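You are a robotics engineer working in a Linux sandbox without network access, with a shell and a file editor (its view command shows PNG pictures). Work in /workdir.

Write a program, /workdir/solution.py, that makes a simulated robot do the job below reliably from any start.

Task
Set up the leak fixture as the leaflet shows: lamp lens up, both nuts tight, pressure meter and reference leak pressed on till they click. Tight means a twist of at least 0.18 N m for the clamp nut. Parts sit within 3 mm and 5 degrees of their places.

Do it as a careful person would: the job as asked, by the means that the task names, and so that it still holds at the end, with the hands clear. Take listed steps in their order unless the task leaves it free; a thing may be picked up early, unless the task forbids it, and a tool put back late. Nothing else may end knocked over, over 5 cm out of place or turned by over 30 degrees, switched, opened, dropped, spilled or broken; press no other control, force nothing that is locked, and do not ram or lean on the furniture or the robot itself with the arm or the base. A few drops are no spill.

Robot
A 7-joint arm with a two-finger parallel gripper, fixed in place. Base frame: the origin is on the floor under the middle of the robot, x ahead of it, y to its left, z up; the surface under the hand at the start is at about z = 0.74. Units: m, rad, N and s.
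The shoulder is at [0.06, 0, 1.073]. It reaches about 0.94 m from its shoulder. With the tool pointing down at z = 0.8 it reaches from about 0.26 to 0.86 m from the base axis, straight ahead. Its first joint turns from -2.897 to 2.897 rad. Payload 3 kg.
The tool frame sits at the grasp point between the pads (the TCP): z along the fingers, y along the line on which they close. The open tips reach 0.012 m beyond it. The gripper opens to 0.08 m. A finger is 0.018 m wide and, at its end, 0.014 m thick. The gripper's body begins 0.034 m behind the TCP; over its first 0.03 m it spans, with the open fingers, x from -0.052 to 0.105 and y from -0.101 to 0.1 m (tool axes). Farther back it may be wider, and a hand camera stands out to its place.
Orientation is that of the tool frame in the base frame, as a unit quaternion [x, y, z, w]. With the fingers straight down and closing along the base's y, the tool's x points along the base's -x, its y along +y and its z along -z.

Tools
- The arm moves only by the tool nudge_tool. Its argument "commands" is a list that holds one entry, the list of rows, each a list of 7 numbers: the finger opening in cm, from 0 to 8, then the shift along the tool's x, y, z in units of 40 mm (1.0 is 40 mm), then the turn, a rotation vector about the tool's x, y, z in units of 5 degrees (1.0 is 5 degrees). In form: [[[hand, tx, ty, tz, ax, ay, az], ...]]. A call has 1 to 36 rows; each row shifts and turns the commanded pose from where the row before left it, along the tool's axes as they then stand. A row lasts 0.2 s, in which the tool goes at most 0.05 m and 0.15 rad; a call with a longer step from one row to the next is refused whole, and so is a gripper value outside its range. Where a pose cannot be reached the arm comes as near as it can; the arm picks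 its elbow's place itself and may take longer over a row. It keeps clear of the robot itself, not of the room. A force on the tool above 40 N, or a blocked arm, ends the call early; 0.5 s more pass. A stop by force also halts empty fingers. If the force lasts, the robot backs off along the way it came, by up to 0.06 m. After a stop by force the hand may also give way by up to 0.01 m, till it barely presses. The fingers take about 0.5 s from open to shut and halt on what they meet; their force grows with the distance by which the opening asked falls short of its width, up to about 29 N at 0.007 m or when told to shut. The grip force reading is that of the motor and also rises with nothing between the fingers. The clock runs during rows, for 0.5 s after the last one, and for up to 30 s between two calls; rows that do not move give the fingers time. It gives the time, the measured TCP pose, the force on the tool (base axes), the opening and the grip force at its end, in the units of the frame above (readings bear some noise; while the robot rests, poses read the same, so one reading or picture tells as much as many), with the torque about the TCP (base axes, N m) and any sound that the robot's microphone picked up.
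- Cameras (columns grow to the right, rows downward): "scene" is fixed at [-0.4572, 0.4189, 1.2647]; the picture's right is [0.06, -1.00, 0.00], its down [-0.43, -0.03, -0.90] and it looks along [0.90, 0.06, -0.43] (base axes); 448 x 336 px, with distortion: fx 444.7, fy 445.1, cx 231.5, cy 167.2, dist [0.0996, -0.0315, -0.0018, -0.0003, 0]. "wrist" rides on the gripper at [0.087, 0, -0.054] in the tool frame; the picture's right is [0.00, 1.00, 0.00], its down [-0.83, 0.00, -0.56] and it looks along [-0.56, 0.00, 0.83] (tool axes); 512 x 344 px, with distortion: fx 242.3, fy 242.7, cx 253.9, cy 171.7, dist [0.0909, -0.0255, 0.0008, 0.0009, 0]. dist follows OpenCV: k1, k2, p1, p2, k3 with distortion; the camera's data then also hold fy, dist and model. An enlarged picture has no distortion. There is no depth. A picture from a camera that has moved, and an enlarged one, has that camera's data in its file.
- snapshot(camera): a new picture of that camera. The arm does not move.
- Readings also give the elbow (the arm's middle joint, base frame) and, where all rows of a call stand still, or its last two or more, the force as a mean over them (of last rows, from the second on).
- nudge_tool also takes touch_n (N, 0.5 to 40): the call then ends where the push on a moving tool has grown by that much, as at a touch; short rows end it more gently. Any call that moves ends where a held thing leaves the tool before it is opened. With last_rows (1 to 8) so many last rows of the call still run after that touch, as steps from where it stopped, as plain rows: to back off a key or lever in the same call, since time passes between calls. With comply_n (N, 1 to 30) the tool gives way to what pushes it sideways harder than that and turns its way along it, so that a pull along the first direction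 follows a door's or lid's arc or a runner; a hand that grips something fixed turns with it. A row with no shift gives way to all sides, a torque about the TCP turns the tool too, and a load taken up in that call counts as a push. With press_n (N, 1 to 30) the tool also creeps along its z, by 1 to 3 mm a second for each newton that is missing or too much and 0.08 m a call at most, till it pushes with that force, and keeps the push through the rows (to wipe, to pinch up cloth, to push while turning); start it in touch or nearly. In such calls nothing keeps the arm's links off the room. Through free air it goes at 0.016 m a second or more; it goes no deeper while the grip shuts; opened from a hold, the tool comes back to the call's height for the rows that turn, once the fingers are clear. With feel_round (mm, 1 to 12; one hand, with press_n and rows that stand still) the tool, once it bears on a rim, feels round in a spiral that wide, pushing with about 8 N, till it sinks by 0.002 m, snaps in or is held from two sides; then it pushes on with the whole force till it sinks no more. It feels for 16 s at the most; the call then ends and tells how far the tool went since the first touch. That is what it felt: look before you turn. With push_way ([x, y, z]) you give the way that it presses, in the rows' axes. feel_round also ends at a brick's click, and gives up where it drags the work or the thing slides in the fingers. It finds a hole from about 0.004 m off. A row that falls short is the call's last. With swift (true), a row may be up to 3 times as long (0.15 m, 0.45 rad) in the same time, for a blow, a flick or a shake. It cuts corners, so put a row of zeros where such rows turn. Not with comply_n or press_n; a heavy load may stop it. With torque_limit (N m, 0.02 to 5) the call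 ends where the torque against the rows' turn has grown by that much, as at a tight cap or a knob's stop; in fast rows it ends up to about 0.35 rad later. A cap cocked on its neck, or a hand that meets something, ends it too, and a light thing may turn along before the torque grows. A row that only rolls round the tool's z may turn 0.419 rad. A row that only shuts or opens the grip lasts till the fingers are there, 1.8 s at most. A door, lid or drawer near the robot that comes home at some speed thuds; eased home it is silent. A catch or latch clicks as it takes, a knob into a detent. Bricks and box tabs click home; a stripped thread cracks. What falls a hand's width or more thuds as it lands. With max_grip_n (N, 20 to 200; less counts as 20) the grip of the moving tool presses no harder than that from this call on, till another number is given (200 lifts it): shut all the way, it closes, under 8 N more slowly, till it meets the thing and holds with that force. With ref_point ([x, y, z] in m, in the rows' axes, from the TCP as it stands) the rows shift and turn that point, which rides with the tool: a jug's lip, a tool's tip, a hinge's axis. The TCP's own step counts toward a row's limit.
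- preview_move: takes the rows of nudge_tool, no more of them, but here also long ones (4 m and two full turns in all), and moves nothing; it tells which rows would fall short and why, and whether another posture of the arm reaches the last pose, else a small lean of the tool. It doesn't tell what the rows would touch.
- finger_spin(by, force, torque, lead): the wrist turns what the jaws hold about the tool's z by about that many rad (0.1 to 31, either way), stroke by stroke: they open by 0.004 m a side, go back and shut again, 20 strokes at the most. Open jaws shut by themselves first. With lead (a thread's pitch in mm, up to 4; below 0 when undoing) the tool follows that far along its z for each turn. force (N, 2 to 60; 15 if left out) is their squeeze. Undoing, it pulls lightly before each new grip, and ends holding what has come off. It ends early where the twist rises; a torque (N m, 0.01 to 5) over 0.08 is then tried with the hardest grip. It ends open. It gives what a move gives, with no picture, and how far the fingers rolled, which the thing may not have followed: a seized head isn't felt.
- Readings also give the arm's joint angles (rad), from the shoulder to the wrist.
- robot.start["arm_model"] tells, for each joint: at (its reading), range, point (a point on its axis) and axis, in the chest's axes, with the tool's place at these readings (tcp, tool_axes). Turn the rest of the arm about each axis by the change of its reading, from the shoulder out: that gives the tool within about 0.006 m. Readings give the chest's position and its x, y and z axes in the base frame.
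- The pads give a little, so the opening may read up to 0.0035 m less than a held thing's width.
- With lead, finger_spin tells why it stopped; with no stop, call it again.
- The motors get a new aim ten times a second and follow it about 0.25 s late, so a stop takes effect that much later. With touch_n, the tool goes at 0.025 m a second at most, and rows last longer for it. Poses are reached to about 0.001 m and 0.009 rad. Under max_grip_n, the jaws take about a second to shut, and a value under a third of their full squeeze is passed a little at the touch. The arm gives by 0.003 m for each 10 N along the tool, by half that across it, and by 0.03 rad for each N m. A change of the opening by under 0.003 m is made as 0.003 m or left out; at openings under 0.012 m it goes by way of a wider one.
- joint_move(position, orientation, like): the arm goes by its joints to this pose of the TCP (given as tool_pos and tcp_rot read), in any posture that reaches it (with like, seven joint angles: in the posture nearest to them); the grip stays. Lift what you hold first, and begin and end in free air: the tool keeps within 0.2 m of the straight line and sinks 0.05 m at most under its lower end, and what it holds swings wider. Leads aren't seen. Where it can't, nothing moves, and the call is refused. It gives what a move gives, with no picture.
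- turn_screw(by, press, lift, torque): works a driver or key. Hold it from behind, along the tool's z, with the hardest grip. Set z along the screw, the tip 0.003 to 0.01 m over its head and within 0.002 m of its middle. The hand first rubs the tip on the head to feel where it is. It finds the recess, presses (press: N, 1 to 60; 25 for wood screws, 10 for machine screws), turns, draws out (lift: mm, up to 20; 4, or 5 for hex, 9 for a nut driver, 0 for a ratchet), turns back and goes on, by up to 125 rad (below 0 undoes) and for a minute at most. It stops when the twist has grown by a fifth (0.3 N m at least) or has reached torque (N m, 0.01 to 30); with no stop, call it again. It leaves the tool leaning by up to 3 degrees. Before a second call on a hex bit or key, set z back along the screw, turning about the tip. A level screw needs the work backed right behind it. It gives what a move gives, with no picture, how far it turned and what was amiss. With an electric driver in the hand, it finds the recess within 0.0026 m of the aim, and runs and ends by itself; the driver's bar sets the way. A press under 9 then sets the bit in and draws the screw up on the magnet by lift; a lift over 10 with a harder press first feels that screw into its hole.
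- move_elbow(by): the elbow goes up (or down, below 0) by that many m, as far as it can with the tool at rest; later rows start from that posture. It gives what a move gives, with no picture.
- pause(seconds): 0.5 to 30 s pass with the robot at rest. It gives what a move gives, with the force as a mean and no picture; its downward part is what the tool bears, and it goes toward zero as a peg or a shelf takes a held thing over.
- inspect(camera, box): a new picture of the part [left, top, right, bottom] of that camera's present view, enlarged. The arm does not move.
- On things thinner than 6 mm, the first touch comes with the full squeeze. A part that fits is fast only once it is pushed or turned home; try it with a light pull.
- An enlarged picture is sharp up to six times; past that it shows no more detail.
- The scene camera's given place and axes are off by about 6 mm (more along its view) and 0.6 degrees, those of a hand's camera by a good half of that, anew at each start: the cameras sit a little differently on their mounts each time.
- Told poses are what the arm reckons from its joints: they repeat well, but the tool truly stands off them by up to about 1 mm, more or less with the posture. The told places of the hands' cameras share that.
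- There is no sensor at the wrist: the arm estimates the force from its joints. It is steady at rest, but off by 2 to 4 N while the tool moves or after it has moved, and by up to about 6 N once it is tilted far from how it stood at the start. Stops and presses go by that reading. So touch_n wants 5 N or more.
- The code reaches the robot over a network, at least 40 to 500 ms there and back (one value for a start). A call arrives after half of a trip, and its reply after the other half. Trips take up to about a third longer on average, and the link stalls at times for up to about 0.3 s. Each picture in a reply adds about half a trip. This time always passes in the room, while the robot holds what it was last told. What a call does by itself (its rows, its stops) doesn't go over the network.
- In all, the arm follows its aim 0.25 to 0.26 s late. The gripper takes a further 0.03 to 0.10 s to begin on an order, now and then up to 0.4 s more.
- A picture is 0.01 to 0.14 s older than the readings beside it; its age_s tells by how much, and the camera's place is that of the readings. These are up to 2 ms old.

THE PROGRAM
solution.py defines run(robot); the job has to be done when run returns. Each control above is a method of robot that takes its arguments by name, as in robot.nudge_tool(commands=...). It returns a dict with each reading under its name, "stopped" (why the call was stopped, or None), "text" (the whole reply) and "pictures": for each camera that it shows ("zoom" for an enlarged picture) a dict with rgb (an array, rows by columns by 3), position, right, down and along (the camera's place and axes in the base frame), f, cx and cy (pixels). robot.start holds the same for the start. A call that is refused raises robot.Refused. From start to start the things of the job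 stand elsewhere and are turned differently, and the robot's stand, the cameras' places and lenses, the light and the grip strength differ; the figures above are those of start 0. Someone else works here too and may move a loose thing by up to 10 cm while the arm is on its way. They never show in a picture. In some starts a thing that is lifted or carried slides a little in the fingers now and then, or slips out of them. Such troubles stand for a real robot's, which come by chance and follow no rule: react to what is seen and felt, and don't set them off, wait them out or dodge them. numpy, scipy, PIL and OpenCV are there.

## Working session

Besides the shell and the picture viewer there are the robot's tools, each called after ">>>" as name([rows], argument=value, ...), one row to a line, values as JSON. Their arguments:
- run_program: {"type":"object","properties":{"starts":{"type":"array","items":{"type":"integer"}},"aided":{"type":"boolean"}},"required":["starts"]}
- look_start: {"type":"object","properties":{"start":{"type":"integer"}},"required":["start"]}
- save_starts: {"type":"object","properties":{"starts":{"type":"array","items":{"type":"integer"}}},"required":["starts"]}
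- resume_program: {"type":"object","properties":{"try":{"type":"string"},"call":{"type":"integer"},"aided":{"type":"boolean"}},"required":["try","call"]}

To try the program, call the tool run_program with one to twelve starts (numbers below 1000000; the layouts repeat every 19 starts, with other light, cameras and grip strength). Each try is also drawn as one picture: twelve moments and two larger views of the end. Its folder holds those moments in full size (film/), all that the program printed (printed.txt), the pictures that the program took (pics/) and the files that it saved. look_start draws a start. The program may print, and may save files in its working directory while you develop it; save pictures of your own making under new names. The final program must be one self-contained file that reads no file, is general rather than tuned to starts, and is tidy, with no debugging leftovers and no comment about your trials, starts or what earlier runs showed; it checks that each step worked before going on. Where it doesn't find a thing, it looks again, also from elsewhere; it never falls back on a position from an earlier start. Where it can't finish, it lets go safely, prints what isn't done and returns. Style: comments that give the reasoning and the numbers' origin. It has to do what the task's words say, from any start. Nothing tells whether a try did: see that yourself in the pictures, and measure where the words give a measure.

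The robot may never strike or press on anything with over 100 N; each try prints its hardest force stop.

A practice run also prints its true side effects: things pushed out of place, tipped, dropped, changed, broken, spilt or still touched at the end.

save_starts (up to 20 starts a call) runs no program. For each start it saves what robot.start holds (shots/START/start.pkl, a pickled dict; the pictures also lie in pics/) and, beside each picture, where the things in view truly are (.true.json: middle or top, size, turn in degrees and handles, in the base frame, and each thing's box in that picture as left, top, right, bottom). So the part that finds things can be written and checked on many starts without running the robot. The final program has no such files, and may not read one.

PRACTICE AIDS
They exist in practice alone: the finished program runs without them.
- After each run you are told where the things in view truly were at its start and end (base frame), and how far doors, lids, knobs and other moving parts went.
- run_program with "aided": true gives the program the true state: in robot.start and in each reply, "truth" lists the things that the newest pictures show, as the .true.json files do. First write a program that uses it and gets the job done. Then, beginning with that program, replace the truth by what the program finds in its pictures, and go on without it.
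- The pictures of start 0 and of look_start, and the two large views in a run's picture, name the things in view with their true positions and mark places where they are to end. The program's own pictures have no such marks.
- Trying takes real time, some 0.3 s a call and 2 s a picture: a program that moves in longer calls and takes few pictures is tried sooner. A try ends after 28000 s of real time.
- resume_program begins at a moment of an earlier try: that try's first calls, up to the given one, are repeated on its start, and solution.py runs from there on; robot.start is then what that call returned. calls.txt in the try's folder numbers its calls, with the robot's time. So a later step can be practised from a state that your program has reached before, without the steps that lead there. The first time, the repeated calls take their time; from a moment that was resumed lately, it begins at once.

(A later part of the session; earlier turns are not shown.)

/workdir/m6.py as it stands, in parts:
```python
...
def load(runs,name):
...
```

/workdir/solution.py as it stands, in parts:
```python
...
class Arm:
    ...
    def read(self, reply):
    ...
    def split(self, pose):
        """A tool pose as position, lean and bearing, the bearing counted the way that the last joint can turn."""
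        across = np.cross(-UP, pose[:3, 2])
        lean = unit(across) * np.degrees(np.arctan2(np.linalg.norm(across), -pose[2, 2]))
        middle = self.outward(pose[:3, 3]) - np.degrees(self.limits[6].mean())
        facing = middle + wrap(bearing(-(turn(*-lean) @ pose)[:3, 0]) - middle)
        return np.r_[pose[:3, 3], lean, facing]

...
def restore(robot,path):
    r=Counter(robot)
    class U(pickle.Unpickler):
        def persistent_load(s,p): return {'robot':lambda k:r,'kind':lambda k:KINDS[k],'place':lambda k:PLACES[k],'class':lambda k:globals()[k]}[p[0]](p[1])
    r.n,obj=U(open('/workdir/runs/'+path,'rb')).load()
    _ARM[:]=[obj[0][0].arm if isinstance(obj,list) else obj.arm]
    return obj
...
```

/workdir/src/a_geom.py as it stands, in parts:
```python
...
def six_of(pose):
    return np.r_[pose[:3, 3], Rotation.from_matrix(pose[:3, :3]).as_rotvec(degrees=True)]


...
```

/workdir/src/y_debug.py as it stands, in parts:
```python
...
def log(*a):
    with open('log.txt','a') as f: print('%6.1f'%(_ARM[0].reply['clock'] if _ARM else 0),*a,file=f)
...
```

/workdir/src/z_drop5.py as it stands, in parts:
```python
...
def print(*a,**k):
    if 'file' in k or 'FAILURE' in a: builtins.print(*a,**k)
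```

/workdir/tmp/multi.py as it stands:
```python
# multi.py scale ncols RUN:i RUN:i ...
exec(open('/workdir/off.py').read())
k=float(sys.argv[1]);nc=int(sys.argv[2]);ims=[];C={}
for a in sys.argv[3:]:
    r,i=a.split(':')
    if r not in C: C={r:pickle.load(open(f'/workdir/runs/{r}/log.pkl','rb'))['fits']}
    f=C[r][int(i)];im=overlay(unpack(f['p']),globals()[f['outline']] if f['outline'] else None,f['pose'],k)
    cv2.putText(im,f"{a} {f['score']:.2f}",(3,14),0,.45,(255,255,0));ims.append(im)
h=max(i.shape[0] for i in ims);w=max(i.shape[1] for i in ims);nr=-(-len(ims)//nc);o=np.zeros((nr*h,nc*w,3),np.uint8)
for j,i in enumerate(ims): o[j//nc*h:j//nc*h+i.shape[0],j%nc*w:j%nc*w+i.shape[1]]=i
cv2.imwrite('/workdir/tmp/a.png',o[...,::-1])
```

>>> run_program(starts=[153,154,155,156,157,158,159,160,161,162,163,164])

```text
start 153: the program ran to its end; ended at 826 s after 308 calls; force stops 0; side effects: none; picture: runs/079_start153/film.png
truly, at the start (base frame, m): nylon nest middle [0.365, 0.572, 0.758], turned -93.0 degrees; seal ring middle [0.214, 0.558, 0.755], turned 172.0 degrees; deck lamp middle [0.383, 0.462, 0.757], turned -45.0 degrees; test bell middle [0.455, 0.7, 0.755], turned -66.0 degrees; clamp bar middle [0.66, 0.292, 0.747], turned 33.0 degrees; pressure meter middle [0.715, 0.448, 0.759], turned 133.0 degrees; reference leak middle [0.773, 0.263, 0.751], turned 22.0 degrees; clamp nut middle [0.912, 0.25, 0.75], turned -119.0 degrees; clamp nut middle [0.831, 0.242, 0.75], turned 118.0 degrees; seal rest middle [0.214, 0.558, 0.746], turned 82.0 degrees
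truly, at the end (base frame, m): nylon nest middle [0.576, 0.435, 0.778], turned -45.0 degrees; seal ring middle [0.576, 0.436, 0.788], turned 85.0 degrees; deck lamp middle [0.576, 0.435, 0.792], turned -97.0 degrees; test bell middle [0.576, 0.435, 0.806], turned -127.0 degrees; clamp bar middle [0.576, 0.436, 0.829], turned -45.0 degrees; pressure meter middle [0.483, 0.455, 0.788], turned 136.0 degrees; reference leak middle [0.596, 0.342, 0.79], turned -19.0 degrees; clamp nut middle [0.626, 0.385, 0.846], turned 128.0 degrees; clamp nut middle [0.527, 0.484, 0.846], turned 124.0 degrees
The fixture is set up.

start 154: the program ran to its end; ended at 925 s after 321 calls; force stops 0; side effects: none; picture: runs/079_start154/film.png
truly, at the start (base frame, m): nylon nest middle [0.439, 0.74, 0.758], turned -106.0 degrees; seal ring middle [0.22, 0.755, 0.755], turned 120.0 degrees; deck lamp middle [0.575, 0.58, 0.757], turned -23.0 degrees; test bell middle [0.256, 0.633, 0.755], turned 107.0 degrees; clamp bar middle [0.755, 0.149, 0.747], turned -99.0 degrees; pressure meter middle [0.429, 0.411, 0.759], turned -124.0 degrees; reference leak middle [0.674, 0.501, 0.751], turned 40.0 degrees; clamp nut middle [0.584, 0.362, 0.75], turned 74.0 degrees; clamp nut middle [0.567, 0.293, 0.75], turned 139.0 degrees
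truly, at the end (base frame, m): nylon nest middle [0.506, 0.506, 0.778], turned -45.0 degrees; seal ring middle [0.507, 0.506, 0.788], turned -172.0 degrees; deck lamp middle [0.506, 0.505, 0.792], turned 12.0 degrees; test bell middle [0.506, 0.506, 0.806], turned 118.0 degrees; clamp bar middle [0.506, 0.505, 0.829], turned -45.0 degrees; pressure meter middle [0.412, 0.525, 0.788], turned 8.0 degrees; reference leak middle [0.525, 0.412, 0.79], turned -64.0 degrees; clamp nut middle [0.555, 0.456, 0.846], turned 117.0 degrees; clamp nut middle [0.456, 0.555, 0.846], turned 136.0 degrees
The fixture is set up.

start 155: the program ran to its end; ended at 837 s after 343 calls; force stops 0; side effects: none; picture: runs/079_start155/film.png
truly, at the start (base frame, m): nylon nest middle [0.435, 0.562, 0.758], turned 105.0 degrees; seal ring middle [0.341, 0.476, 0.755], turned 159.0 degrees; deck lamp middle [0.638, 0.524, 0.757], turned 95.0 degrees; test bell middle [0.342, 0.7, 0.755], turned -1.0 degrees; clamp bar middle [0.448, 0.191, 0.747], turned -113.0 degrees; pressure meter middle [0.708, 0.251, 0.759], turned -64.0 degrees; reference leak middle [0.776, 0.021, 0.751], turned 136.0 degrees; clamp nut middle [0.695, 0.471, 0.75], turned -168.0 degrees; clamp nut middle [0.779, 0.228, 0.75], turned 172.0 degrees
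truly, at the end (base frame, m): nylon nest middle [0.612, 0.399, 0.778], turned 135.0 degrees; seal ring middle [0.612, 0.4, 0.788], turned 85.0 degrees; deck lamp middle [0.612, 0.399, 0.792], turned 83.0 degrees; test bell middle [0.613, 0.399, 0.806], turned -62.0 degrees; clamp bar middle [0.611, 0.4, 0.829], turned 135.0 degrees; pressure meter middle [0.518, 0.419, 0.788], turned 132.0 degrees; reference leak middle [0.631, 0.306, 0.79], turned -43.0 degrees; clamp nut middle [0.661, 0.35, 0.846], turned -8.0 degrees; clamp nut middle [0.562, 0.449, 0.846], turned 169.0 degrees
fit the seal ring: it does not sit right
The fixture is set up.

start 156: the program ran to its end; ended at 708 s after 292 calls; force stops 0; side effects: none; picture: runs/079_start156/film.png
truly, at the start (base frame, m): nylon nest middle [0.481, 0.523, 0.758], turned -77.0 degrees; seal ring middle [0.251, 0.525, 0.755], turned 147.0 degrees; deck lamp middle [0.683, 0.497, 0.757], turned -112.0 degrees; test bell middle [0.403, 0.709, 0.755], turned 107.0 degrees; clamp bar middle [0.825, 0.28, 0.747], turned 141.0 degrees; pressure meter middle [0.775, 0.224, 0.759], turned 35.0 degrees; reference leak middle [0.529, 0.201, 0.751], turned -50.0 degrees; clamp nut middle [0.794, 0.036, 0.75], turned 90.0 degrees; clamp nut middle [0.699, 0.254, 0.75], turned -169.0 degrees
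truly, at the end (base frame, m): nylon nest middle [0.612, 0.4, 0.778], turned -45.0 degrees; seal ring middle [0.612, 0.4, 0.788], turned 86.0 degrees; deck lamp middle [0.611, 0.4, 0.792], turned -150.0 degrees; test bell middle [0.612, 0.399, 0.806], turned 54.0 degrees; clamp bar middle [0.611, 0.4, 0.829], turned 135.0 degrees; pressure meter middle [0.518, 0.419, 0.788], turned 142.0 degrees; reference leak middle [0.631, 0.306, 0.79], turned -39.0 degrees; clamp nut middle [0.562, 0.449, 0.846], turned 107.0 degrees; clamp nut middle [0.661, 0.35, 0.846], turned -144.0 degrees
The fixture is set up.

start 157: the program ran to its end; ended at 791 s after 306 calls; force stops 0; side effects: none; picture: runs/079_start157/film.png
truly, at the start (base frame, m): nylon nest middle [0.477, 0.686, 0.758], turned -26.0 degrees; seal ring middle [0.273, 0.516, 0.755], turned 108.0 degrees; deck lamp middle [0.422, 0.542, 0.757], turned 156.0 degrees; test bell middle [0.61, 0.566, 0.755], turned -77.0 degrees; clamp bar middle [0.804, 0.37, 0.747], turned -65.0 degrees; pressure meter middle [0.631, 0.207, 0.759], turned 153.0 degrees; reference leak middle [0.793, 0.055, 0.751], turned 177.0 degrees; clamp nut middle [0.715, 0.231, 0.75], turned 0.0 degrees; clamp nut middle [0.698, 0.485, 0.75], turned -120.0 degrees
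truly, at the end (base frame, m): nylon nest middle [0.576, 0.436, 0.778], turned -45.0 degrees; seal ring middle [0.576, 0.436, 0.788], turned 87.0 degrees; deck lamp middle [0.576, 0.435, 0.792], turned 126.0 degrees; test bell middle [0.576, 0.436, 0.806], turned -89.0 degrees; clamp bar middle [0.576, 0.434, 0.829], turned -45.0 degrees; pressure meter middle [0.483, 0.455, 0.788], turned -45.0 degrees; reference leak middle [0.596, 0.342, 0.79], turned -43.0 degrees; clamp nut middle [0.527, 0.484, 0.846], turned 1.0 degrees; clamp nut middle [0.626, 0.385, 0.846], turned 19.0 degrees
The fixture is set up.

start 158: the program ran to its end; ended at 753 s after 276 calls; force stops 0; side effects: none; picture: runs/079_start158/film.png
truly, at the start (base frame, m): nylon nest middle [0.303, 0.601, 0.758], turned -30.0 degrees; seal ring middle [0.228, 0.778, 0.755], turned 128.0 degrees; deck lamp middle [0.447, 0.702, 0.757], turned 107.0 degrees; test bell middle [0.571, 0.652, 0.755], turned -127.0 degrees; clamp bar middle [0.745, 0.277, 0.747], turned -71.0 degrees; pressure meter middle [0.436, 0.342, 0.759], turned 19.0 degrees; reference leak middle [0.644, 0.497, 0.751], turned -43.0 degrees; clamp nut middle [0.697, 0.517, 0.75], turned 170.0 degrees; clamp nut middle [0.606, 0.319, 0.75], turned 100.0 degrees
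truly, at the end (base frame, m): nylon nest middle [0.506, 0.506, 0.778], turned -45.0 degrees; seal ring middle [0.507, 0.506, 0.788], turned -167.0 degrees; deck lamp middle [0.506, 0.506, 0.792], turned 167.0 degrees; test bell middle [0.506, 0.506, 0.806], turned -51.0 degrees; clamp bar middle [0.506, 0.505, 0.829], turned -45.0 degrees; pressure meter middle [0.412, 0.525, 0.788], turned 164.0 degrees; reference leak middle [0.525, 0.412, 0.79], turned -39.0 degrees; clamp nut middle [0.555, 0.456, 0.846], turned 145.0 degrees; clamp nut middle [0.456, 0.555, 0.846], turned 100.0 degrees
The fixture is set up.

start 159: the program ran to its end; ended at 1052 s after 402 calls; force stops 0; side effects: none; picture: runs/079_start159/film.png
truly, at the start (base frame, m): nylon nest middle [0.598, 0.676, 0.758], turned -37.0 degrees; seal ring middle [0.339, 0.506, 0.755], turned 125.0 degrees; deck lamp middle [0.411, 0.395, 0.757], turned 3.0 degrees; test bell middle [0.471, 0.495, 0.755], turned 176.0 degrees; clamp bar middle [0.822, 0.123, 0.747], turned -108.0 degrees; pressure meter middle [0.669, 0.43, 0.759], turned -41.0 degrees; reference leak middle [0.551, 0.164, 0.751], turned -172.0 degrees; clamp nut middle [0.573, 0.514, 0.75], turned 106.0 degrees; clamp nut middle [0.719, 0.171, 0.75], turned -2.0 degrees; seal rest middle [0.339, 0.506, 0.746], turned 35.0 degrees
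truly, at the end (base frame, m): nylon nest middle [0.647, 0.364, 0.778], turned -45.0 degrees; seal ring middle [0.646, 0.365, 0.788], turned 84.0 degrees; deck lamp middle [0.646, 0.364, 0.792], turned -42.0 degrees; test bell middle [0.646, 0.365, 0.806], turned 131.0 degrees; clamp bar middle [0.647, 0.365, 0.829], turned 135.0 degrees; pressure meter middle [0.554, 0.384, 0.788], turned 74.0 degrees; reference leak middle [0.667, 0.271, 0.79], turned -51.0 degrees; clamp nut middle [0.697, 0.315, 0.846], turned 54.0 degrees; clamp nut middle [0.598, 0.414, 0.846], turned 18.0 degrees
fit the nut on the blue side: it slipped out of the fingers
fit the nut on the red side: it is not where it was
fit the nut on the red side: it is not where it was
fit the nut on the red side: the fingers met something
The fixture is set up.

start 160: the program ran to its end; ended at 1072 s after 347 calls; force stops 0; side effects: none; picture: runs/079_start160/film.png
truly, at the start (base frame, m): nylon nest middle [0.282, 0.563, 0.758], turned 15.0 degrees; seal ring middle [0.344, 0.679, 0.755], turned 113.0 degrees; deck lamp middle [0.475, 0.64, 0.757], turned -58.0 degrees; test bell middle [0.617, 0.535, 0.755], turned 78.0 degrees; clamp bar middle [0.763, 0.35, 0.747], turned 94.0 degrees; pressure meter middle [0.553, 0.248, 0.759], turned 168.0 degrees; reference leak middle [0.829, 0.13, 0.751], turned 34.0 degrees; clamp nut middle [0.496, 0.343, 0.75], turned -162.0 degrees; clamp nut middle [0.683, 0.453, 0.75], turned -174.0 degrees
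truly, at the end (base frame, m): nylon nest middle [0.541, 0.47, 0.778], turned -45.0 degrees; seal ring middle [0.541, 0.471, 0.788], turned -178.0 degrees; deck lamp middle [0.541, 0.47, 0.792], turned -110.0 degrees; test bell middle [0.541, 0.471, 0.806], turned -110.0 degrees; clamp bar middle [0.541, 0.47, 0.829], turned 135.0 degrees; pressure meter middle [0.448, 0.49, 0.788], turned -30.0 degrees; reference leak middle [0.561, 0.377, 0.79], turned -18.0 degrees; clamp nut middle [0.59, 0.421, 0.846], turned 148.0 degrees; clamp nut middle [0.491, 0.52, 0.846], turned 152.0 degrees
fit the pressure meter: it is not between the fingers
fit the pressure meter: it is not where it was
The fixture is set up.

start 161: the program ran to its end; ended at 774 s after 289 calls; force stops 0; side effects: none; picture: runs/079_start161/film.png
truly, at the start (base frame, m): nylon nest middle [0.2, 0.648, 0.758], turned -83.0 degrees; seal ring middle [0.18, 0.784, 0.755], turned 167.0 degrees; deck lamp middle [0.321, 0.746, 0.757], turned 149.0 degrees; test bell middle [0.533, 0.671, 0.755], turned -103.0 degrees; clamp bar middle [0.679, 0.237, 0.747], turned -116.0 degrees; pressure meter middle [0.518, 0.33, 0.759], turned 40.0 degrees; reference leak middle [0.618, 0.383, 0.751], turned 59.0 degrees; clamp nut middle [0.457, 0.299, 0.75], turned 175.0 degrees; clamp nut middle [0.36, 0.398, 0.75], turned -97.0 degrees
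truly, at the end (base frame, m): nylon nest middle [0.434, 0.576, 0.778], turned -45.0 degrees; seal ring middle [0.434, 0.577, 0.788], turned -141.0 degrees; deck lamp middle [0.434, 0.576, 0.792], turned 161.0 degrees; test bell middle [0.435, 0.577, 0.806], turned 132.0 degrees; clamp bar middle [0.435, 0.577, 0.829], turned -45.0 degrees; pressure meter middle [0.342, 0.596, 0.788], turned 180.0 degrees; reference leak middle [0.455, 0.483, 0.79], turned -40.0 degrees; clamp nut middle [0.385, 0.626, 0.846], turned 169.0 degrees; clamp nut middle [0.484, 0.527, 0.846], turned -123.0 degrees
The fixture is set up.

start 162: the program ran to its end; ended at 860 s after 324 calls; force stops 0; side effects: none; picture: runs/079_start162/film.png
truly, at the start (base frame, m): nylon nest middle [0.62, 0.551, 0.758], turned -22.0 degrees; seal ring middle [0.421, 0.666, 0.755], turned 101.0 degrees; deck lamp middle [0.249, 0.578, 0.757], turned -25.0 degrees; test bell middle [0.391, 0.446, 0.755], turned 143.0 degrees; clamp bar middle [0.873, 0.092, 0.747], turned 11.0 degrees; pressure meter middle [0.552, 0.163, 0.759], turned 22.0 degrees; reference leak middle [0.727, 0.19, 0.751], turned 142.0 degrees; clamp nut middle [0.777, 0.363, 0.75], turned -99.0 degrees; clamp nut middle [0.705, 0.125, 0.75], turned -139.0 degrees
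truly, at the end (base frame, m): nylon nest middle [0.612, 0.399, 0.778], turned -45.0 degrees; seal ring middle [0.612, 0.399, 0.788], turned -171.0 degrees; deck lamp middle [0.611, 0.398, 0.792], turned -152.0 degrees; test bell middle [0.612, 0.398, 0.806], turned 99.0 degrees; clamp bar middle [0.612, 0.4, 0.829], turned -45.0 degrees; pressure meter middle [0.518, 0.419, 0.788], turned -175.0 degrees; reference leak middle [0.631, 0.306, 0.79], turned -126.0 degrees; clamp nut middle [0.661, 0.35, 0.846], turned -131.0 degrees; clamp nut middle [0.562, 0.449, 0.846], turned -115.0 degrees
fit the lamp: it slipped out of the fingers
The fixture is set up.

start 163: the program ran to its end; ended at 781 s after 313 calls; force stops 0; side effects: none; picture: runs/079_start163/film.png
truly, at the start (base frame, m): nylon nest middle [0.225, 0.494, 0.758], turned 98.0 degrees; seal ring middle [0.09, 0.712, 0.755], turned 146.0 degrees; deck lamp middle [-0.002, 0.774, 0.757], turned 79.0 degrees; test bell middle [0.077, 0.841, 0.755], turned 133.0 degrees; clamp bar middle [0.666, 0.467, 0.747], turned -140.0 degrees; pressure meter middle [0.455, 0.379, 0.759], turned -48.0 degrees; reference leak middle [0.542, 0.543, 0.751], turned 142.0 degrees; clamp nut middle [0.741, 0.441, 0.75], turned -24.0 degrees; clamp nut middle [0.416, 0.453, 0.75], turned 91.0 degrees
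truly, at the end (base frame, m): nylon nest middle [0.364, 0.647, 0.778], turned 135.0 degrees; seal ring middle [0.365, 0.647, 0.788], turned -176.0 degrees; deck lamp middle [0.364, 0.646, 0.792], turned 74.0 degrees; test bell middle [0.365, 0.646, 0.806], turned 152.0 degrees; clamp bar middle [0.364, 0.646, 0.829], turned -45.0 degrees; pressure meter middle [0.271, 0.667, 0.788], turned 92.0 degrees; reference leak middle [0.384, 0.554, 0.79], turned -17.0 degrees; clamp nut middle [0.414, 0.598, 0.846], turned -24.0 degrees; clamp nut middle [0.315, 0.696, 0.846], turned 67.0 degrees
The fixture is set up.

start 164: the program ran to its end; ended at 815 s after 321 calls; force stops 0; side effects: none; picture: runs/079_start164/film.png
truly, at the start (base frame, m): nylon nest middle [0.237, 0.509, 0.758], turned -103.0 degrees; seal ring middle [0.303, 0.826, 0.755], turned 138.0 degrees; deck lamp middle [0.416, 0.324, 0.757], turned 111.0 degrees; test bell middle [0.332, 0.619, 0.755], turned 64.0 degrees; clamp bar middle [0.672, 0.335, 0.747], turned 130.0 degrees; pressure meter middle [0.754, 0.398, 0.759], turned 131.0 degrees; reference leak middle [0.699, 0.512, 0.751], turned -12.0 degrees; clamp nut middle [0.627, 0.282, 0.75], turned 141.0 degrees; clamp nut middle [0.688, 0.436, 0.75], turned 68.0 degrees
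truly, at the end (base frame, m): nylon nest middle [0.506, 0.505, 0.778], turned -45.0 degrees; seal ring middle [0.506, 0.505, 0.788], turned 52.0 degrees; deck lamp middle [0.506, 0.504, 0.792], turned 169.0 degrees; test bell middle [0.505, 0.505, 0.806], turned 75.0 degrees; clamp bar middle [0.506, 0.506, 0.829], turned -45.0 degrees; pressure meter middle [0.412, 0.525, 0.788], turned 46.0 degrees; reference leak middle [0.525, 0.412, 0.79], turned -63.0 degrees; clamp nut middle [0.456, 0.555, 0.846], turned 141.0 degrees; clamp nut middle [0.555, 0.456, 0.846], turned 63.0 degrees
fit the lamp: it is not between the fingers
fit the lamp: it has to be taken another way
The fixture is set up.
```

```bash
cd /workdir && grep -A45 'plan nut' runs/079_start159/dbg.txt | head -62 | cut -c1-150; echo; grep -B3 -A14 'not between' runs/079_start160/dbg.txt | cut -c1-150;  echo; grep -B3 -A9 'not between' runs/079_start164/dbg.txt | cut -c1-150
```

```text
 244.3 plan nut True (0, 0, 0, 0) 0 0 r 726
 249.9 gauge nut [ 2.7 -3.9  1.7  0.   0.   0.2] 1.0
 256.6 closed 30.4 45.6 [-0.3 -1.7 -0.9]
 262.4 TROUBLE it slipped out of the fingers
 265.7 PLACED nut [ 0.2 -0.  -2.8 -0.  -0.   6. ] 0.0
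 268.1 plan nut True (0, 0, 0, 0) 0 0 r 679
 274.1 gauge nut [ 1.6 -1.9  2.5  0.   0.  -0.3] 1.0
 280.9 closed 31.0 45.1 [-1.2 -0.6 -0.9]
 287.5 fixture [ 0.81 -0.87 -0.63 -0.19 -0.08 -0.13] 0.97
 292.6 in [-0.2  0.   0.4  0.   0.5  0.4] [-2.6 -2.8  9.6]
 297.4 PLACED nut [-0.   0.2 -0.  -0.   0.4  0.3] 1.0
 297.4 plan nut False (-15, 180, 0, 0) 0 97 r 713
 303.0 gauge nut [  -0.4   -3.3   25.4 -164.5   10.1    1.3] 0.35
 303.0 TROUBLE it is not where it was
 322.6 plan nut False (-15, 180, 0, 0) 0 114 r 710
 329.0 gauge nut [   0.    -1.5   24.7 -161.3   19.8    0. ] 0.48
 329.0 TROUBLE it is not where it was
 396.2 rummage nut [-134.   39.   14.] 85 0.56
 396.2 plan nut False (-45, 180, 0, 0) 0 146 r 711
 419.6 gauge nut [ 2.8 -3.1  0.7  3.1  1.6  5.3] 0.79
 424.8 TROUBLE the fingers met something
 430.6 gauge nut [-2.8  5.4  1.2 -0.   0.5 -4.6] 0.98
 440.8 drawn [-85.  53.   0.] [ 4.5 -4.7  6.7] 1.471 [ 5. -4. 31.] 
 443.3 gauge nut [ 1.1 -1.6 -0.   0.   0.   0. ] 0.0
 453.1 plan nut False (-15, 180, 0, 0) 0 38 r 710
 462.2 leans 0.73 0.95 43
 462.2 gauge nut [-0.3 -0.1  5.3  5.3  3.6 -4.1] 0.95
 470.1 closed 30.2 44.6 [-1.1 -1.6 -0.4]
 471.5 aside 12 falls
 491.1 plan nut True (0, 0, 0, 0) 0 0 r 699
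 495.7 gauge nut [ 2.3 -0.8  1.4  0.   0.   0.3] 1.0
 502.3 closed 31.0 45.3 [-1.1 -1.  -0.5]
 509.8 fixture [-0.    0.26  0.86 -0.02 -0.25 -0.19] 0.97
 514.9 in [-0.2 -0.   0.3  0.1  0.3 -0.3] [-3.6 -2.8 10. ]
 519.2 PLACED nut [ 0.1  0.1 -0.   0.3  0.4 -0.4] 1.0
 521.9 fixture [-0.29 -0.25 -0.96 -0.02  0.21  0.17] 0.97
 590.2 spun 17.802 False 4.4 1.0 fingers rolled: 17.802 | strokes: 7
 666.1 spun 17.802 False 1.0 1.0 fingers rolled: 17.802 | strokes: 7
 703.2 spun 2.601 True 0.1 0.88 fingers rolled: 2.601 | strokes: 4 | stopped: the twist at the wrist rose to the torque asked for
 708.5 fixture [-0.4  -0.34  1.78  0.09  0.03  0.12] 0.94
 777.0 spun 17.802 False 3.3 1.0 fingers rolled: 17.802 | strokes: 7
 852.3 spun 17.802 False 0.0 1.0 fingers rolled: 17.802 | strokes: 7
 932.9 spun 6.301 True -1.1 0.93 fingers rolled: 6.301 | strokes: 9 | stopped: the twist at the wrist rose to the torque asked for
 938.1 elbow [ 0.168  0.651  0.37   1.501 -0.258  1.033 -2.604]
 943.8 fixture [ 0.69  0.11 -1.6  -0.05  0.01 -0.08] 0.97
 960.8 spun 0.035 True 0.1 0.88 fingers rolled: 0.035 | strokes: 2 | stopped: the twist at the wrist rose to the torque asked for
 963.1 plan pressure meter True (-15, 0, 0, 0) 0 25 r 745
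 969.8 gauge pressure meter [ 1.5 -2.8  3.   0.   0.  -0. ] 0.97
 976.5 closed 37.1 45.3 [-0.6 -1.3  0. ]
 988.3 fixture [ 1.21  0.56  0.45 -0.1  -0.42 -0.11] 0.73
 993.8 in [-0.8 -0.6  1.3  0.   0.1  0.1] [-4.7 -5.1 11. ]
 996.1 pressed [-5.4 -5.6 23.7] True
1000.6 PLACED pressure meter [-0.5 -0.8  1.7 -0.8 -0.1  0.2] 0.91
1000.6 plan reference leak True (25, 180, 0, 0) 0 14 r 516
1012.8 gauge reference leak [-2.4  5.4 -2.5 -0.1 -0.  -0. ] 0.94
1019.0 closed 20.6 44.1 [-1.1 -1.1 -3.2]
1028.9 fixture [-2.18  0.74  0.96 -0.03  0.26 -0.02] 0.86
1035.6 in [ 0.3 -0.2 -0.7  0.5  0.1  0. ] [-3.   1.8 11.1]
1040.4 PLACED reference leak [-0.  -0.1 -1.1  0.5  0.  -0. ] 0.94
1046.2 elbow [0.112 0.929 0.054 1.19  0.881 1.761 0.85 ]

 858.5 spun 3.648 True 0.3 0.9 fingers rolled: 3.648 | strokes: 5 | stopped: the twist at the wrist rose to the torque asked for
 861.0 plan pressure meter True (-15, 0, 0, 0) 0 8 r 553
 866.6 gauge pressure meter [-0.8 -1.3  0.2  0.   0.  -0. ] 0.92
 871.8 TROUBLE it is not between the fingers
 874.3 plan pressure meter True (-15, 0, 0, 0) 0 9 r 552
 878.5 gauge pressure meter [ 6.  12.   0.1  0.   0.   0. ] 0.0
 878.5 TROUBLE it is not where it was
 885.0 plan pressure meter False (15, 180, 0, 0) 0 7 r 523
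 892.0 gauge pressure meter [-0.6 -1.7  0.1 -1.8  0.   0.6] 0.92
 901.1 closed 37.0 30.6 [ 0.7 -0.3  0.1]
 902.5 aside 1 falls
 908.1 hold 0.92 [-1.2  0.   2.2 -0.2  3.2 -0.2]
 923.6 plan pressure meter True (-15, 0, 0, 0) 0 8 r 521
 931.9 elbow [ 0.086 -0.131  0.499  2.196  0.061  1.274 -0.049]
 934.8 gauge pressure meter [ 0.2 -0.1 -0.3  0.   0.   0. ] 0.89
 941.9 closed 36.7 31.3 [-0.4 -0.3  0.2]
 955.0 fixture [ 0.87 -0.59 -0.24 -0.08 -0.07  0.04] 0.73
 964.3 in [-0.6 -0.4  1.7  0.1 -0.2  0. ] [-0.2 -0.8 10.6]

 118.1 plan lamp True (0, 0, 0, 0) 0 3 r 482
 122.0 elbow [ 1.293  0.668 -0.429  1.6   -0.14   1.112  1.653]
 126.2 gauge lamp [ 0.9 -0.1 -0.1  0.   0.  -0. ] 1.0
 130.3 TROUBLE it is not between the fingers
 132.3 plan lamp True (0, 0, 0, 0) 0 3 r 482
 134.3 gauge lamp [-0.  -0.   0.1  0.   0.   0. ] 0.94
 134.3 TROUBLE it has to be taken another way
 138.5 plan lamp True (0, 0, 0, 0) 0 3 r 520
 140.8 gauge lamp [-0.1 -0.1  0.1  0.   0.  -0. ] 0.99
 146.9 closed 41.1 28.8 [-0.3 -1.8  1.2]
 152.8 fixture [-0.85 -0.75  0.49 -0.05  0.06 -0.05] 0.95
 159.1 in [-0.2 -0.6  1.   0.1  0.2 -0. ] [-0.8 -4.3  8.1]
 163.3 PLACED lamp [-1.1 -0.2 -0.   0.1 -0.2 -0. ] 1.0
```

```bash
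cd /workdir && awk '$1>=861 && $1<=886' runs/079_start160/log.txt | cut -c1-200; python3 - <<'EOF'
import pickle
L=pickle.load(open('/workdir/runs/079_start160/log.pkl','rb'))['fits']
print([(i,f['outline'][:5],round(f['clock'],1),round(float(f['score']),2)) for i,f in enumerate(L) if 862<f['clock']<893])
EOF
ls runs/079_start160/pics | wc -l
```

```text
 861.0 CHECKPOINT 11 236
 861.0 plan pressure meter True (-15, 0, 0, 0) 0 8 r 553
 861.0 travel [156 147 134 121 108]
 861.0 #237 nudge_tool {} 12 -> 866.6 0.0524 0.1 [-0.4, -0.1, -0.7] [0.06, 0.08, -0.07] Q 0.45 0.5 0.03 1.98 -0.04 0.93 -0.03 EQ 
 866.6 gauge pressure meter [-0.8 -1.3  0.2  0.   0.  -0. ] 0.92
 866.6 #240 nudge_tool {} 3 -> 869.0 0.0524 0.0 [-1.2, -0.6, 0.5] [0.04, -0.07, 0.03] Q 0.45 0.56 0.03 1.98 -0.04 0.87 -0.02 EQ 
 869.0 #241 nudge_tool {'touch_n': 8} 9 -> 871.8 0.0524 0.0 [0.6, -0.6, 0.1] [-0.07, 0.18, 0.01] Q 0.45 0.62 0.02 1.96 -0.04 0.82 -0.02 EQ 
 871.8 close [-0.93 -1.64 -0.12] [-0.3   0.49 -0.68  0.24  0.05 -0.18] 0.0
 871.8 TROUBLE it is not between the fingers
 871.8 #243 nudge_tool {} 6 -> 874.3 0.0524 0.1 [-0.6, -1.4, -0.2] [0.12, -0.16, -0.14] Q 0.44 0.51 0.03 1.98 -0.04 0.91 -0.03 EQ 
 874.3 plan pressure meter True (-15, 0, 0, 0) 0 9 r 552
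 874.3 travel [88 93]
 874.3 #244 nudge_tool {} 5 -> 878.5 0.0524 0.0 [-0.7, -0.6, -0.7] [-0.14, -0.16, -0.13] Q 0.44 0.49 0.01 2.0 0.08 0.9 0.22 EQ 
 878.5 recognise [('pressure meter', 71, 0.7), ('pressure meter', 90, 0.39)] [480. 303. 741.]
 878.5 gauge pressure meter [ 6.  12.   0.1  0.   0.   0. ] 0.0
 878.5 TROUBLE it is not where it was
 878.5 #248 nudge_tool {} 6 -> 883.0 0.0524 0.0 [-0.7, -0.8, 0.0] [0.08, -0.05, 0.0] Q 0.44 0.4 0.01 1.99 0.07 1.0 0.22 EQ 
 883.0 travel [160 215 270]
 883.0 #249 nudge_tool {} 6 -> 885.0 0.0801 0.2 [1.2, -0.6, 0.1] [0.01, 0.1, 0.06] Q 0.44 0.06 0.04 2.12 -0.0 1.17 -0.0 EQ 
 885.0 recognise [] [518. -46. 741.]
 885.0 recognise [('pressure meter', 71, 0.66), ('pressure meter', 90, 0.41)] [479. 304. 741.]
 885.0 plan pressure meter False (15, 180, 0, 0) 0 7 r 523
 885.0 travel [270 247 216 186 156 125  95]
 885.0 #253 nudge_tool {} 15 -> 892.0 0.0519 0.0 [1.1, -1.1, 0.6] [0.24, 0.03, 0.11] Q 0.79 0.35 -0.12 2.34 -0.52 0.44 1.78 EQ 
[(155, 'meter', 866.6, 0.92), (156, 'meter', 871.8, 0.0), (157, 'meter', 878.5, 0.2), (158, 'meter', 878.5, 0.7), (159, 'meter', 878.5, 0.39), (160, 'meter', 878.5, 0.2), (161, 'meter', 878.5, 0.0), (162, 'meter', 878.5, 0.0), (163, 'meter', 878.5, 0.0), (164, 'meter', 885.0, 0.0), (165, 'meter', 885.0, 0.27), (166, 'meter', 885.0, 0.0), (167, 'meter', 885.0, 0.0), (168, 'meter', 885.0, 0.2), (169, 'meter', 885.0, 0.66), (170, 'meter', 885.0, 0.41), (171, 'meter', 885.0, 0.13), (172, 'meter', 892.0, 0.23), (173, 'meter', 892.0, 0.92), (174, 'meter', 892.0, 0.28), (175, 'meter', 892.0, 0.31)]
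318
```

```bash
cd /workdir && python3 tmp/multi.py 0.8 3 079_start160:155 079_start160:156 079_start160:158 079_start160:161 079_start160:169 079_start160:173
```

```text
(no output)
```

View /workdir/tmp/a.png

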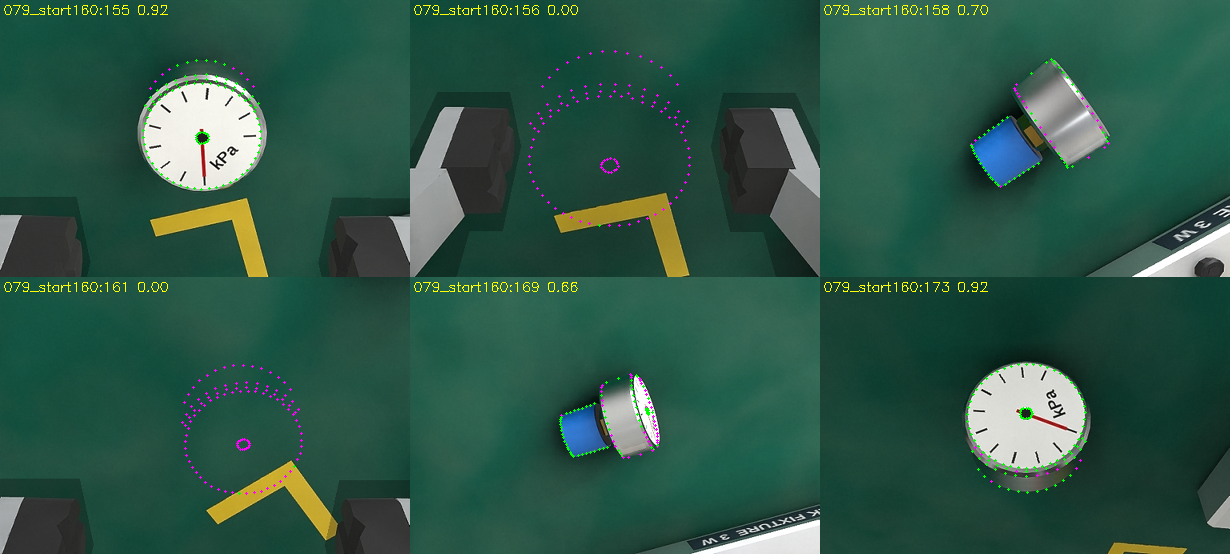

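```bash
cd /workdir && awk '$1>=262 && $1<=445' runs/079_start159/log.txt | grep -vE 'travel|nudge_tool|move_elbow' | cut -c1-170; python3 - <<'EOF'
import pickle
L=pickle.load(open('/workdir/runs/079_start159/log.pkl','rb'))['fits']
print([(i,round(f['clock']),round(float(f['score']),2)) for i,f in enumerate(L) if 262<f['clock']<463 and f['outline']=='nut_outline' and f['score']>.33])
EOF
```

```text
 262.4 TROUBLE it slipped out of the fingers
 265.7 PLACED nut [ 0.2 -0.  -2.8 -0.  -0.   6. ] 0.0
 268.1 recognise [('nut', 90, 0.8)] [589. 483. 735.]
 268.1 plan nut True (0, 0, 0, 0) 0 0 r 679
 274.1 gauge nut [ 1.6 -1.9  2.5  0.   0.  -0.3] 1.0
 278.8 close [ 0.11 -0.43  0.72] [ 0.2   0.14 -0.27 -0.21  0.02 -0.19] 0.98
 280.9 closed 31.0 45.1 [-1.2 -0.6 -0.9]
 282.2 hold [ 0.5  -0.12 17.87] [ 0.79  0.5  -0.68 -0.14  0.14 -0.04] 0.98 31.0
 287.5 hold [ 0.42  0.01 18.02] [-0.17  0.11  0.16 -0.1   0.5  -0.12] 0.96 31.0
 287.5 fixture [ 0.81 -0.87 -0.63 -0.19 -0.08 -0.13] 0.97
 289.7 line_up [ 0.42  0.02 -0.07]
 289.7 free [0.9 0.  0.4]
 292.6 stop [-0.1 -0.  10.6  0.1  0.4 -0.1] [-2.6 -2.8  9.6]
 292.6 hold [ 0.34 -0.06 18.16] [-0.09 -0.05  0.14  0.08  0.06 -0.2 ] 0.98 31.0
 292.6 in [-0.2  0.   0.4  0.   0.5  0.4] [-2.6 -2.8  9.6]
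 297.4 stop [ 1.6 -0.1  2.1  0.1 -0.4  0.1] [ 0.8 -1.9 -0.5]
 297.4 PLACED nut [-0.   0.2 -0.  -0.   0.4  0.3] 1.0
 297.4 CHECKPOINT 7 191
 297.4 plan nut False (-15, 180, 0, 0) 0 97 r 713
 303.0 recognise [('nut', 38, 0.31), ('nut', 90, 0.35)] [587. 481. 735.]
 303.0 gauge nut [  -0.4   -3.3   25.4 -164.5   10.1    1.3] 0.35
 303.0 TROUBLE it is not where it was
 311.9 recognise [('nut', 38, 0.32), ('nut', 90, 0.55), ('nut', 180, 0.35)] [589. 481. 735.]
 315.7 recognise [] [856. 336. 735.]
 315.7 recognise [('nut', 90, 0.43), ('nut', 180, 0.31)] [587. 484. 735.]
 322.6 recognise [('nut', 38, 0.57), ('nut', 90, 0.69), ('nut', 180, 0.4)] [588. 481. 735.]
 322.6 plan nut False (-15, 180, 0, 0) 0 114 r 710
 329.0 recognise [('nut', 38, 0.33), ('nut', 90, 0.48)] [586. 480. 735.]
 329.0 gauge nut [   0.    -1.5   24.7 -161.3   19.8    0. ] 0.48
 329.0 TROUBLE it is not where it was
 337.8 recognise [('nut', 90, 0.56), ('nut', 180, 0.3)] [590. 481. 735.]
 342.0 recognise [] [854. 338. 735.]
 342.0 recognise [('nut', 38, 0.37), ('nut', 90, 0.43), ('nut', 180, 0.36)] [587. 483. 735.]
 348.9 recognise [('nut', 38, 0.39), ('nut', 90, 0.67), ('nut', 180, 0.44)] [592. 484. 735.]
 356.6 stop [-1.6 -0.  -0.7 -0.3 -0.1 -0.3] [-0.3  0.6  0.2]
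 356.6 recognise [] [857.  17. 735.]
 356.6 recognise [] [858. 339. 735.]
 363.5 recognise [] [846. 337. 735.]
 363.5 recognise [('nut', 90, 0.78), ('nut', 180, 0.35)] [589. 483. 735.]
 375.1 recognise [] [854. 339. 735.]
 380.4 stop [-0.8 -0.9  1.2  0.3  0.2  0. ] [-0.1 -0.9 -0.3]
 380.4 recognise [('nut', 0, 0.34), ('nut', 90, 0.47), ('nut', 180, 0.31)] [588. 481. 735.]
 386.2 stop [-0.8  0.  -1.7 -0.2  0.  -0. ] [ 0.  -1.8 -0.2]
 386.2 suspect [-126.   36.   20.] 0.6
 391.6 stop [ 1.1 -0.5  1.4 -0.2  0.   0.3] [-0.2 -0.7  0.9]
 396.2 rummage nut [-134.   39.   14.] 85 0.56
 396.2 plan nut False (-45, 180, 0, 0) 0 146 r 711
 419.6 gauge nut [ 2.8 -3.1  0.7  3.1  1.6  5.3] 0.79
 424.8 stop [ 4.5  0.4 -5.3 -0.   0.2 -0.3] [ 0.6 -0.6 -1.2]
 424.8 TROUBLE the fingers met something
 430.6 gauge nut [-2.8  5.4  1.2 -0.   0.5 -4.6] 0.98
 435.7 stop [-1.7 -1.6  9.5  0.6 -0.3  0.3] [-1.  -3.   8.1]
 440.8 stop [-4.7 -0.6 26.4 -0.2  0.4  0.2] [ 4.5 -4.7  6.7]
 440.8 drawn [-85.  53.   0.] [ 4.5 -4.7  6.7] 1.471 [ 5. -4. 31.] 
 443.3 stop [-3.6  1.   3.   0.  -0.6 -0.4] [ 0.2 -1.2 -1.9]
 443.3 gauge nut [ 1.1 -1.6 -0.   0.   0.   0. ] 0.0
[(123, 268, 0.8), (125, 274, 1.0), (126, 279, 0.98), (127, 282, 0.98), (128, 288, 0.96), (130, 293, 0.98), (131, 297, 1.0), (132, 297, 1.0), (135, 303, 0.35), (137, 303, 0.51), (138, 303, 0.52), (139, 303, 0.47), (140, 303, 0.46), (141, 303, 0.44), (142, 303, 0.38), (147, 312, 0.55), (148, 312, 0.35), (155, 316, 0.43), (158, 323, 0.57), (159, 323, 0.69), (160, 323, 0.4), (162, 329, 0.33), (163, 329, 0.48), (165, 329, 0.47), (166, 329, 0.45), (167, 329, 0.43), (168, 329, 0.44), (169, 329, 0.4), (170, 329, 0.39), (175, 338, 0.56), (182, 342, 0.37), (183, 342, 0.43), (184, 342, 0.36), (186, 349, 0.39), (187, 349, 0.67), (188, 349, 0.44), (203, 364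, 0.78), (204, 364, 0.35), (209, 380, 0.34), (211, 380, 0.47), (213, 420, 0.79), (214, 431, 0.98), (226, 448, 0.39), (227, 448, 0.54), (228, 448, 0.39), (235, 453, 0.63), (236, 453, 0.36), (238, 462, 0.4), (239, 462, 0.73), (242, 462, 0.92), (243, 462, 0.93), (244, 462, 0.93), (245, 462, 0.95), (246, 462, 0.95), (247, 462, 0.91), (248, 462, 0.91), (249, 462, 0.91)]
```

```bash
cd /workdir && python3 tmp/multi.py 0.8 3 079_start159:123 079_start159:135 079_start159:159 079_start159:203 079_start159:213 079_start159:214
```

```text
(no output)
```

View /workdir/tmp/a.png

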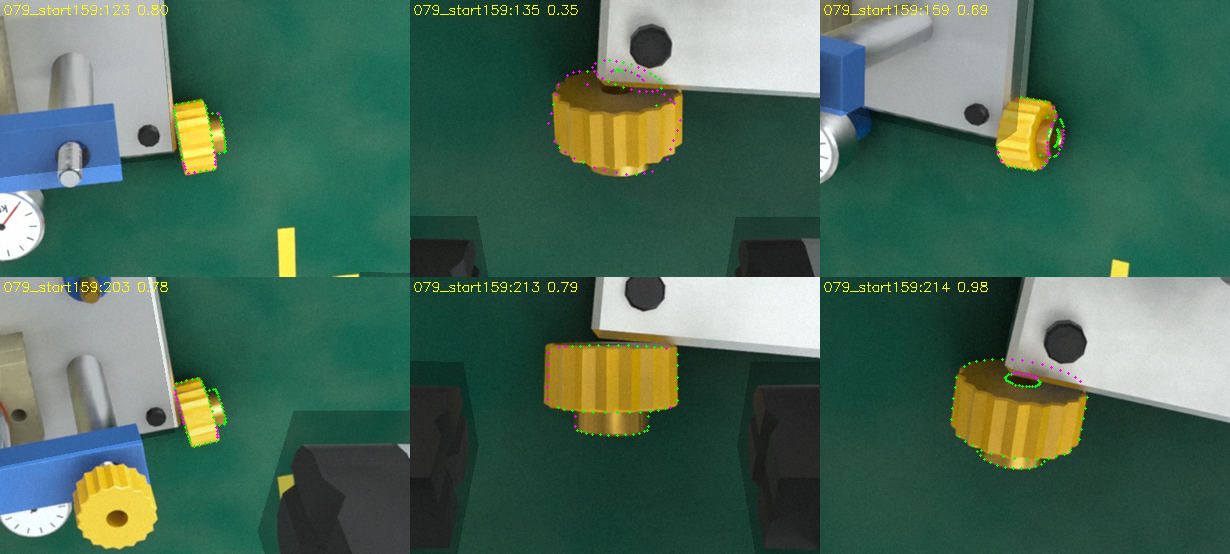

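```bash
cd /workdir && cat > tmp/load.py <<'EOF'
import sys,glob,os,types
os.chdir('/tmp')
import importlib.util
spec=importlib.util.spec_from_file_location('solution','/workdir/solution.py');S=importlib.util.module_from_spec(spec);sys.modules['solution']=S;spec.loader.exec_module(S)
globals().update({k:v for k,v in vars(S).items() if not k.startswith('__')})
S.log=S.dbg=lambda *a:None
class R: start=None;Refused=Exception
def cp(run,k): return restore(R(),f'{run}/cp_{k}.pkl')
EOF
cat > tmp/tab.py <<'EOF'
exec(open('/workdir/tmp/load.py').read())
A=[]
for d in sorted(glob.glob('/workdir/runs/07[89]_start*')+glob.glob('/workdir/runs/068_start*')):
    run=d.split('/')[-1]
    z=[cp(run,k).bench.fixture[2,3] for k in (1,2,3,4,5,6,7,8,9,12)];A.append(z)
    print(run,np.round(z,1))
A=np.array(A);print(A.mean(0).round(1));print(A.std(0).round(1))
EOF
python3 tmp/tab.py
```

```text
068_start117 [740.  740.4 740.1 740.4 740.1 739.9 740.2 740.8 740.7 740.9]
068_start118 [739.5 740.  739.7 740.  739.8 739.9 739.6 740.  739.6 739.9]
068_start119 [739.9 739.7 739.6 739.4 739.5 739.3 739.6 739.7 739.4 739.2]
068_start120 [740.2 739.9 740.  740.1 740.1 740.  739.9 740.3 739.9 739.6]
068_start121 [739.5 739.6 739.5 739.6 739.6 739.1 739.4 739.9 739.4 739.4]
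068_start122 [738.1 739.1 739.2 739.1 739.2 739.1 738.9 739.4 739.1 739.3]
068_start123 [740.2 739.6 739.8 739.6 739.5 739.3 739.9 739.6 739.8 739.8]
068_start124 [738.5 739.5 739.9 739.8 739.7 739.7 739.4 739.8 739.2 739.7]
068_start125 [739.4 740.3 740.2 740.1 740.3 740.4 740.8 740.  740.4 739.9]
068_start126 [739.4 739.4 739.4 739.5 739.6 739.1 739.5 739.9 739.8 739.7]
068_start127 [739.  739.7 739.6 739.5 739.5 739.6 739.7 739.6 739.8 739.7]
068_start128 [739.  739.7 739.8 739.9 740.  739.5 739.9 739.4 739.8 739.5]
078_start141 [738.8 739.5 739.6 739.3 739.6 739.6 739.3 739.9 739.5 739.6]
078_start142 [739.9 739.5 739.5 739.5 739.6 739.3 739.5 739.7 739.4 739.8]
078_start143 [739.3 739.6 739.2 739.4 739.5 739.5 739.4 739.5 739.5 739.1]
078_start144 [739.6 740.4 740.3 740.3 740.3 740.2 740.8 740.3 740.7 740. ]
078_start145 [739.9 740.6 740.6 740.6 740.6 740.6 740.7 740.9 740.8 740.6]
078_start146 [739.1 739.8 739.8 739.6 740.  739.5 739.8 740.1 739.4 739.6]
078_start147 [739.  739.6 739.5 739.4 739.6 739.7 739.2 739.1 739.2 739.7]
078_start148 [740.1 740.1 740.4 740.3 740.3 740.2 740.2 740.6 740.3 740.5]
078_start149 [739.3 739.5 739.4 739.7 739.4 739.6 739.4 739.8 739.4 739.2]
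078_start150 [739.4 739.7 739.6 739.6 739.7 739.7 739.8 740.  739.5 739.8]
078_start151 [738.  739.  738.7 739.  739.  738.7 738.7 739.6 738.7 739.4]
078_start152 [739.7 739.9 740.  739.7 740.  740.  740.3 740.  740.  739.8]
079_start153 [738.8 739.1 739.  739.2 739.3 739.3 739.  739.5 739.  739.1]
079_start154 [739.8 739.2 739.5 739.2 739.4 739.3 739.5 739.8 739.5 739.9]
079_start155 [739.5 740.5 740.7 740.6 740.8 740.  740.6 741.2 740.6 740.8]
079_start156 [738.6 739.2 739.1 739.2 739.5 738.4 739.4 739.5 739.7 739.2]
079_start157 [739.2 740.3 740.  740.  740.  739.9 739.7 740.3 739.8 740.1]
079_start158 [739.3 739.8 739.6 739.7 739.7 739.9 739.6 740.  739.8 739.9]
079_start159 [734.7 738.8 738.3 738.7 738.7 738.6 738.  738.8 737.9 738.5]
079_start160 [740.6 740.2 739.7 739.9 740.2 740.1 740.1 740.4 740.2 739.8]
079_start161 [738.7 739.5 739.7 739.5 739.5 739.6 740.  739.6 739.7 739.4]
079_start162 [739.2 739.3 739.2 739.3 739.3 739.3 739.4 739.8 739.3 739.3]
079_start163 [739.8 739.7 739.6 739.6 739.6 739.5 740.2 739.4 740.3 740.2]
079_start164 [738.9 739.1 738.9 739.4 739.  739.4 739.1 739.1 739.1 739.4]
[739.2 739.7 739.6 739.7 739.7 739.6 739.7 739.9 739.7 739.7]
[1.  0.4 0.5 0.4 0.4 0.5 0.6 0.5 0.6 0.5]
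```

```bash
cd /workdir && head -16 runs/079_start159/dbg.txt | cut -c1-150; cat > tmp/tab2.py <<'EOF'
exec(open('/workdir/tmp/load.py').read())
h=cp('079_start159',1);print(six_of(h.arm.mount).round(2))
import pickle
L=pickle.load(open('/workdir/runs/079_start159/log.pkl','rb'))['fits']
for i,f in enumerate(L[:40]):
    if f['outline']=='fixture_outline': print(i,f['clock'],six_of(f['start']).round(1),six_of(f['pose']).round(1),round(f['score'],2),f['p']['camera'][:3,3].round())
EOF
python3 tmp/tab2.py
```

```text
   3.0 fixture [-1.05 -0.66 -0.27  0.    0.    0.11] 0.81
  28.3 elbow [ 0.972  0.312 -0.503  1.47   0.134  1.604 -0.089]
  38.4 plan nest False (25, 90, 0, 0) 0 13 r 863
  50.7 elbow [ 0.384  0.3   -0.382  1.47   0.101  1.604 -0.072]
  57.4 gauge nest [-3.9  0.1 -0.7  0.   0.   0.4] 0.98
  64.1 closed 49.3 45.1 [-0.3 -1.2  0.2]
  65.5 aside 0 
  79.6 gauge nest [ 0.1 -0.5  4.2  0.   0.  -0.8] 1.0
  79.6 plan nest True (0, 40, 0, 0) 0 2 r 701
  84.1 gauge nest [ 1.5 -0.   0.3  0.   0.  -0. ] 0.95
  90.9 closed 49.3 44.8 [-0.7 -1.1 -0.5]
 100.0 fixture [ 1.86  1.48  4.13 -0.01  0.38  0.18] 0.97
 107.0 in [ 0.6  0.4 -0.1  0.  -0.  -0.1] [-1.7 -2.8 10.8]
 111.8 PLACED nest [-0.   0.3  0.1 -0.   0.1 -0.1] 0.92
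 111.8 plan seal ring True (1, 0, np.float64(1.5)) 0.0 10 r 578
 122.8 gauge seal ring [ 6.  -0.5 -0.3 -0.8 -1.8 29.9] 0.99
[ 0.89  0.23 -5.21  0.15  0.4  -0.14]
0 3.0 [637.  362.6 740.    0.    0.  -45. ] [645.4 363.4 734.9   0.    0.  -45.3] 0.79 [ 336.  314. 1175.]
1 3.0 [645.4 363.4 734.9   0.    0.  -45.3] [644.2 363.7 734.7   0.    0.  -45.2] 0.81 [ 336.  314. 1175.]
```

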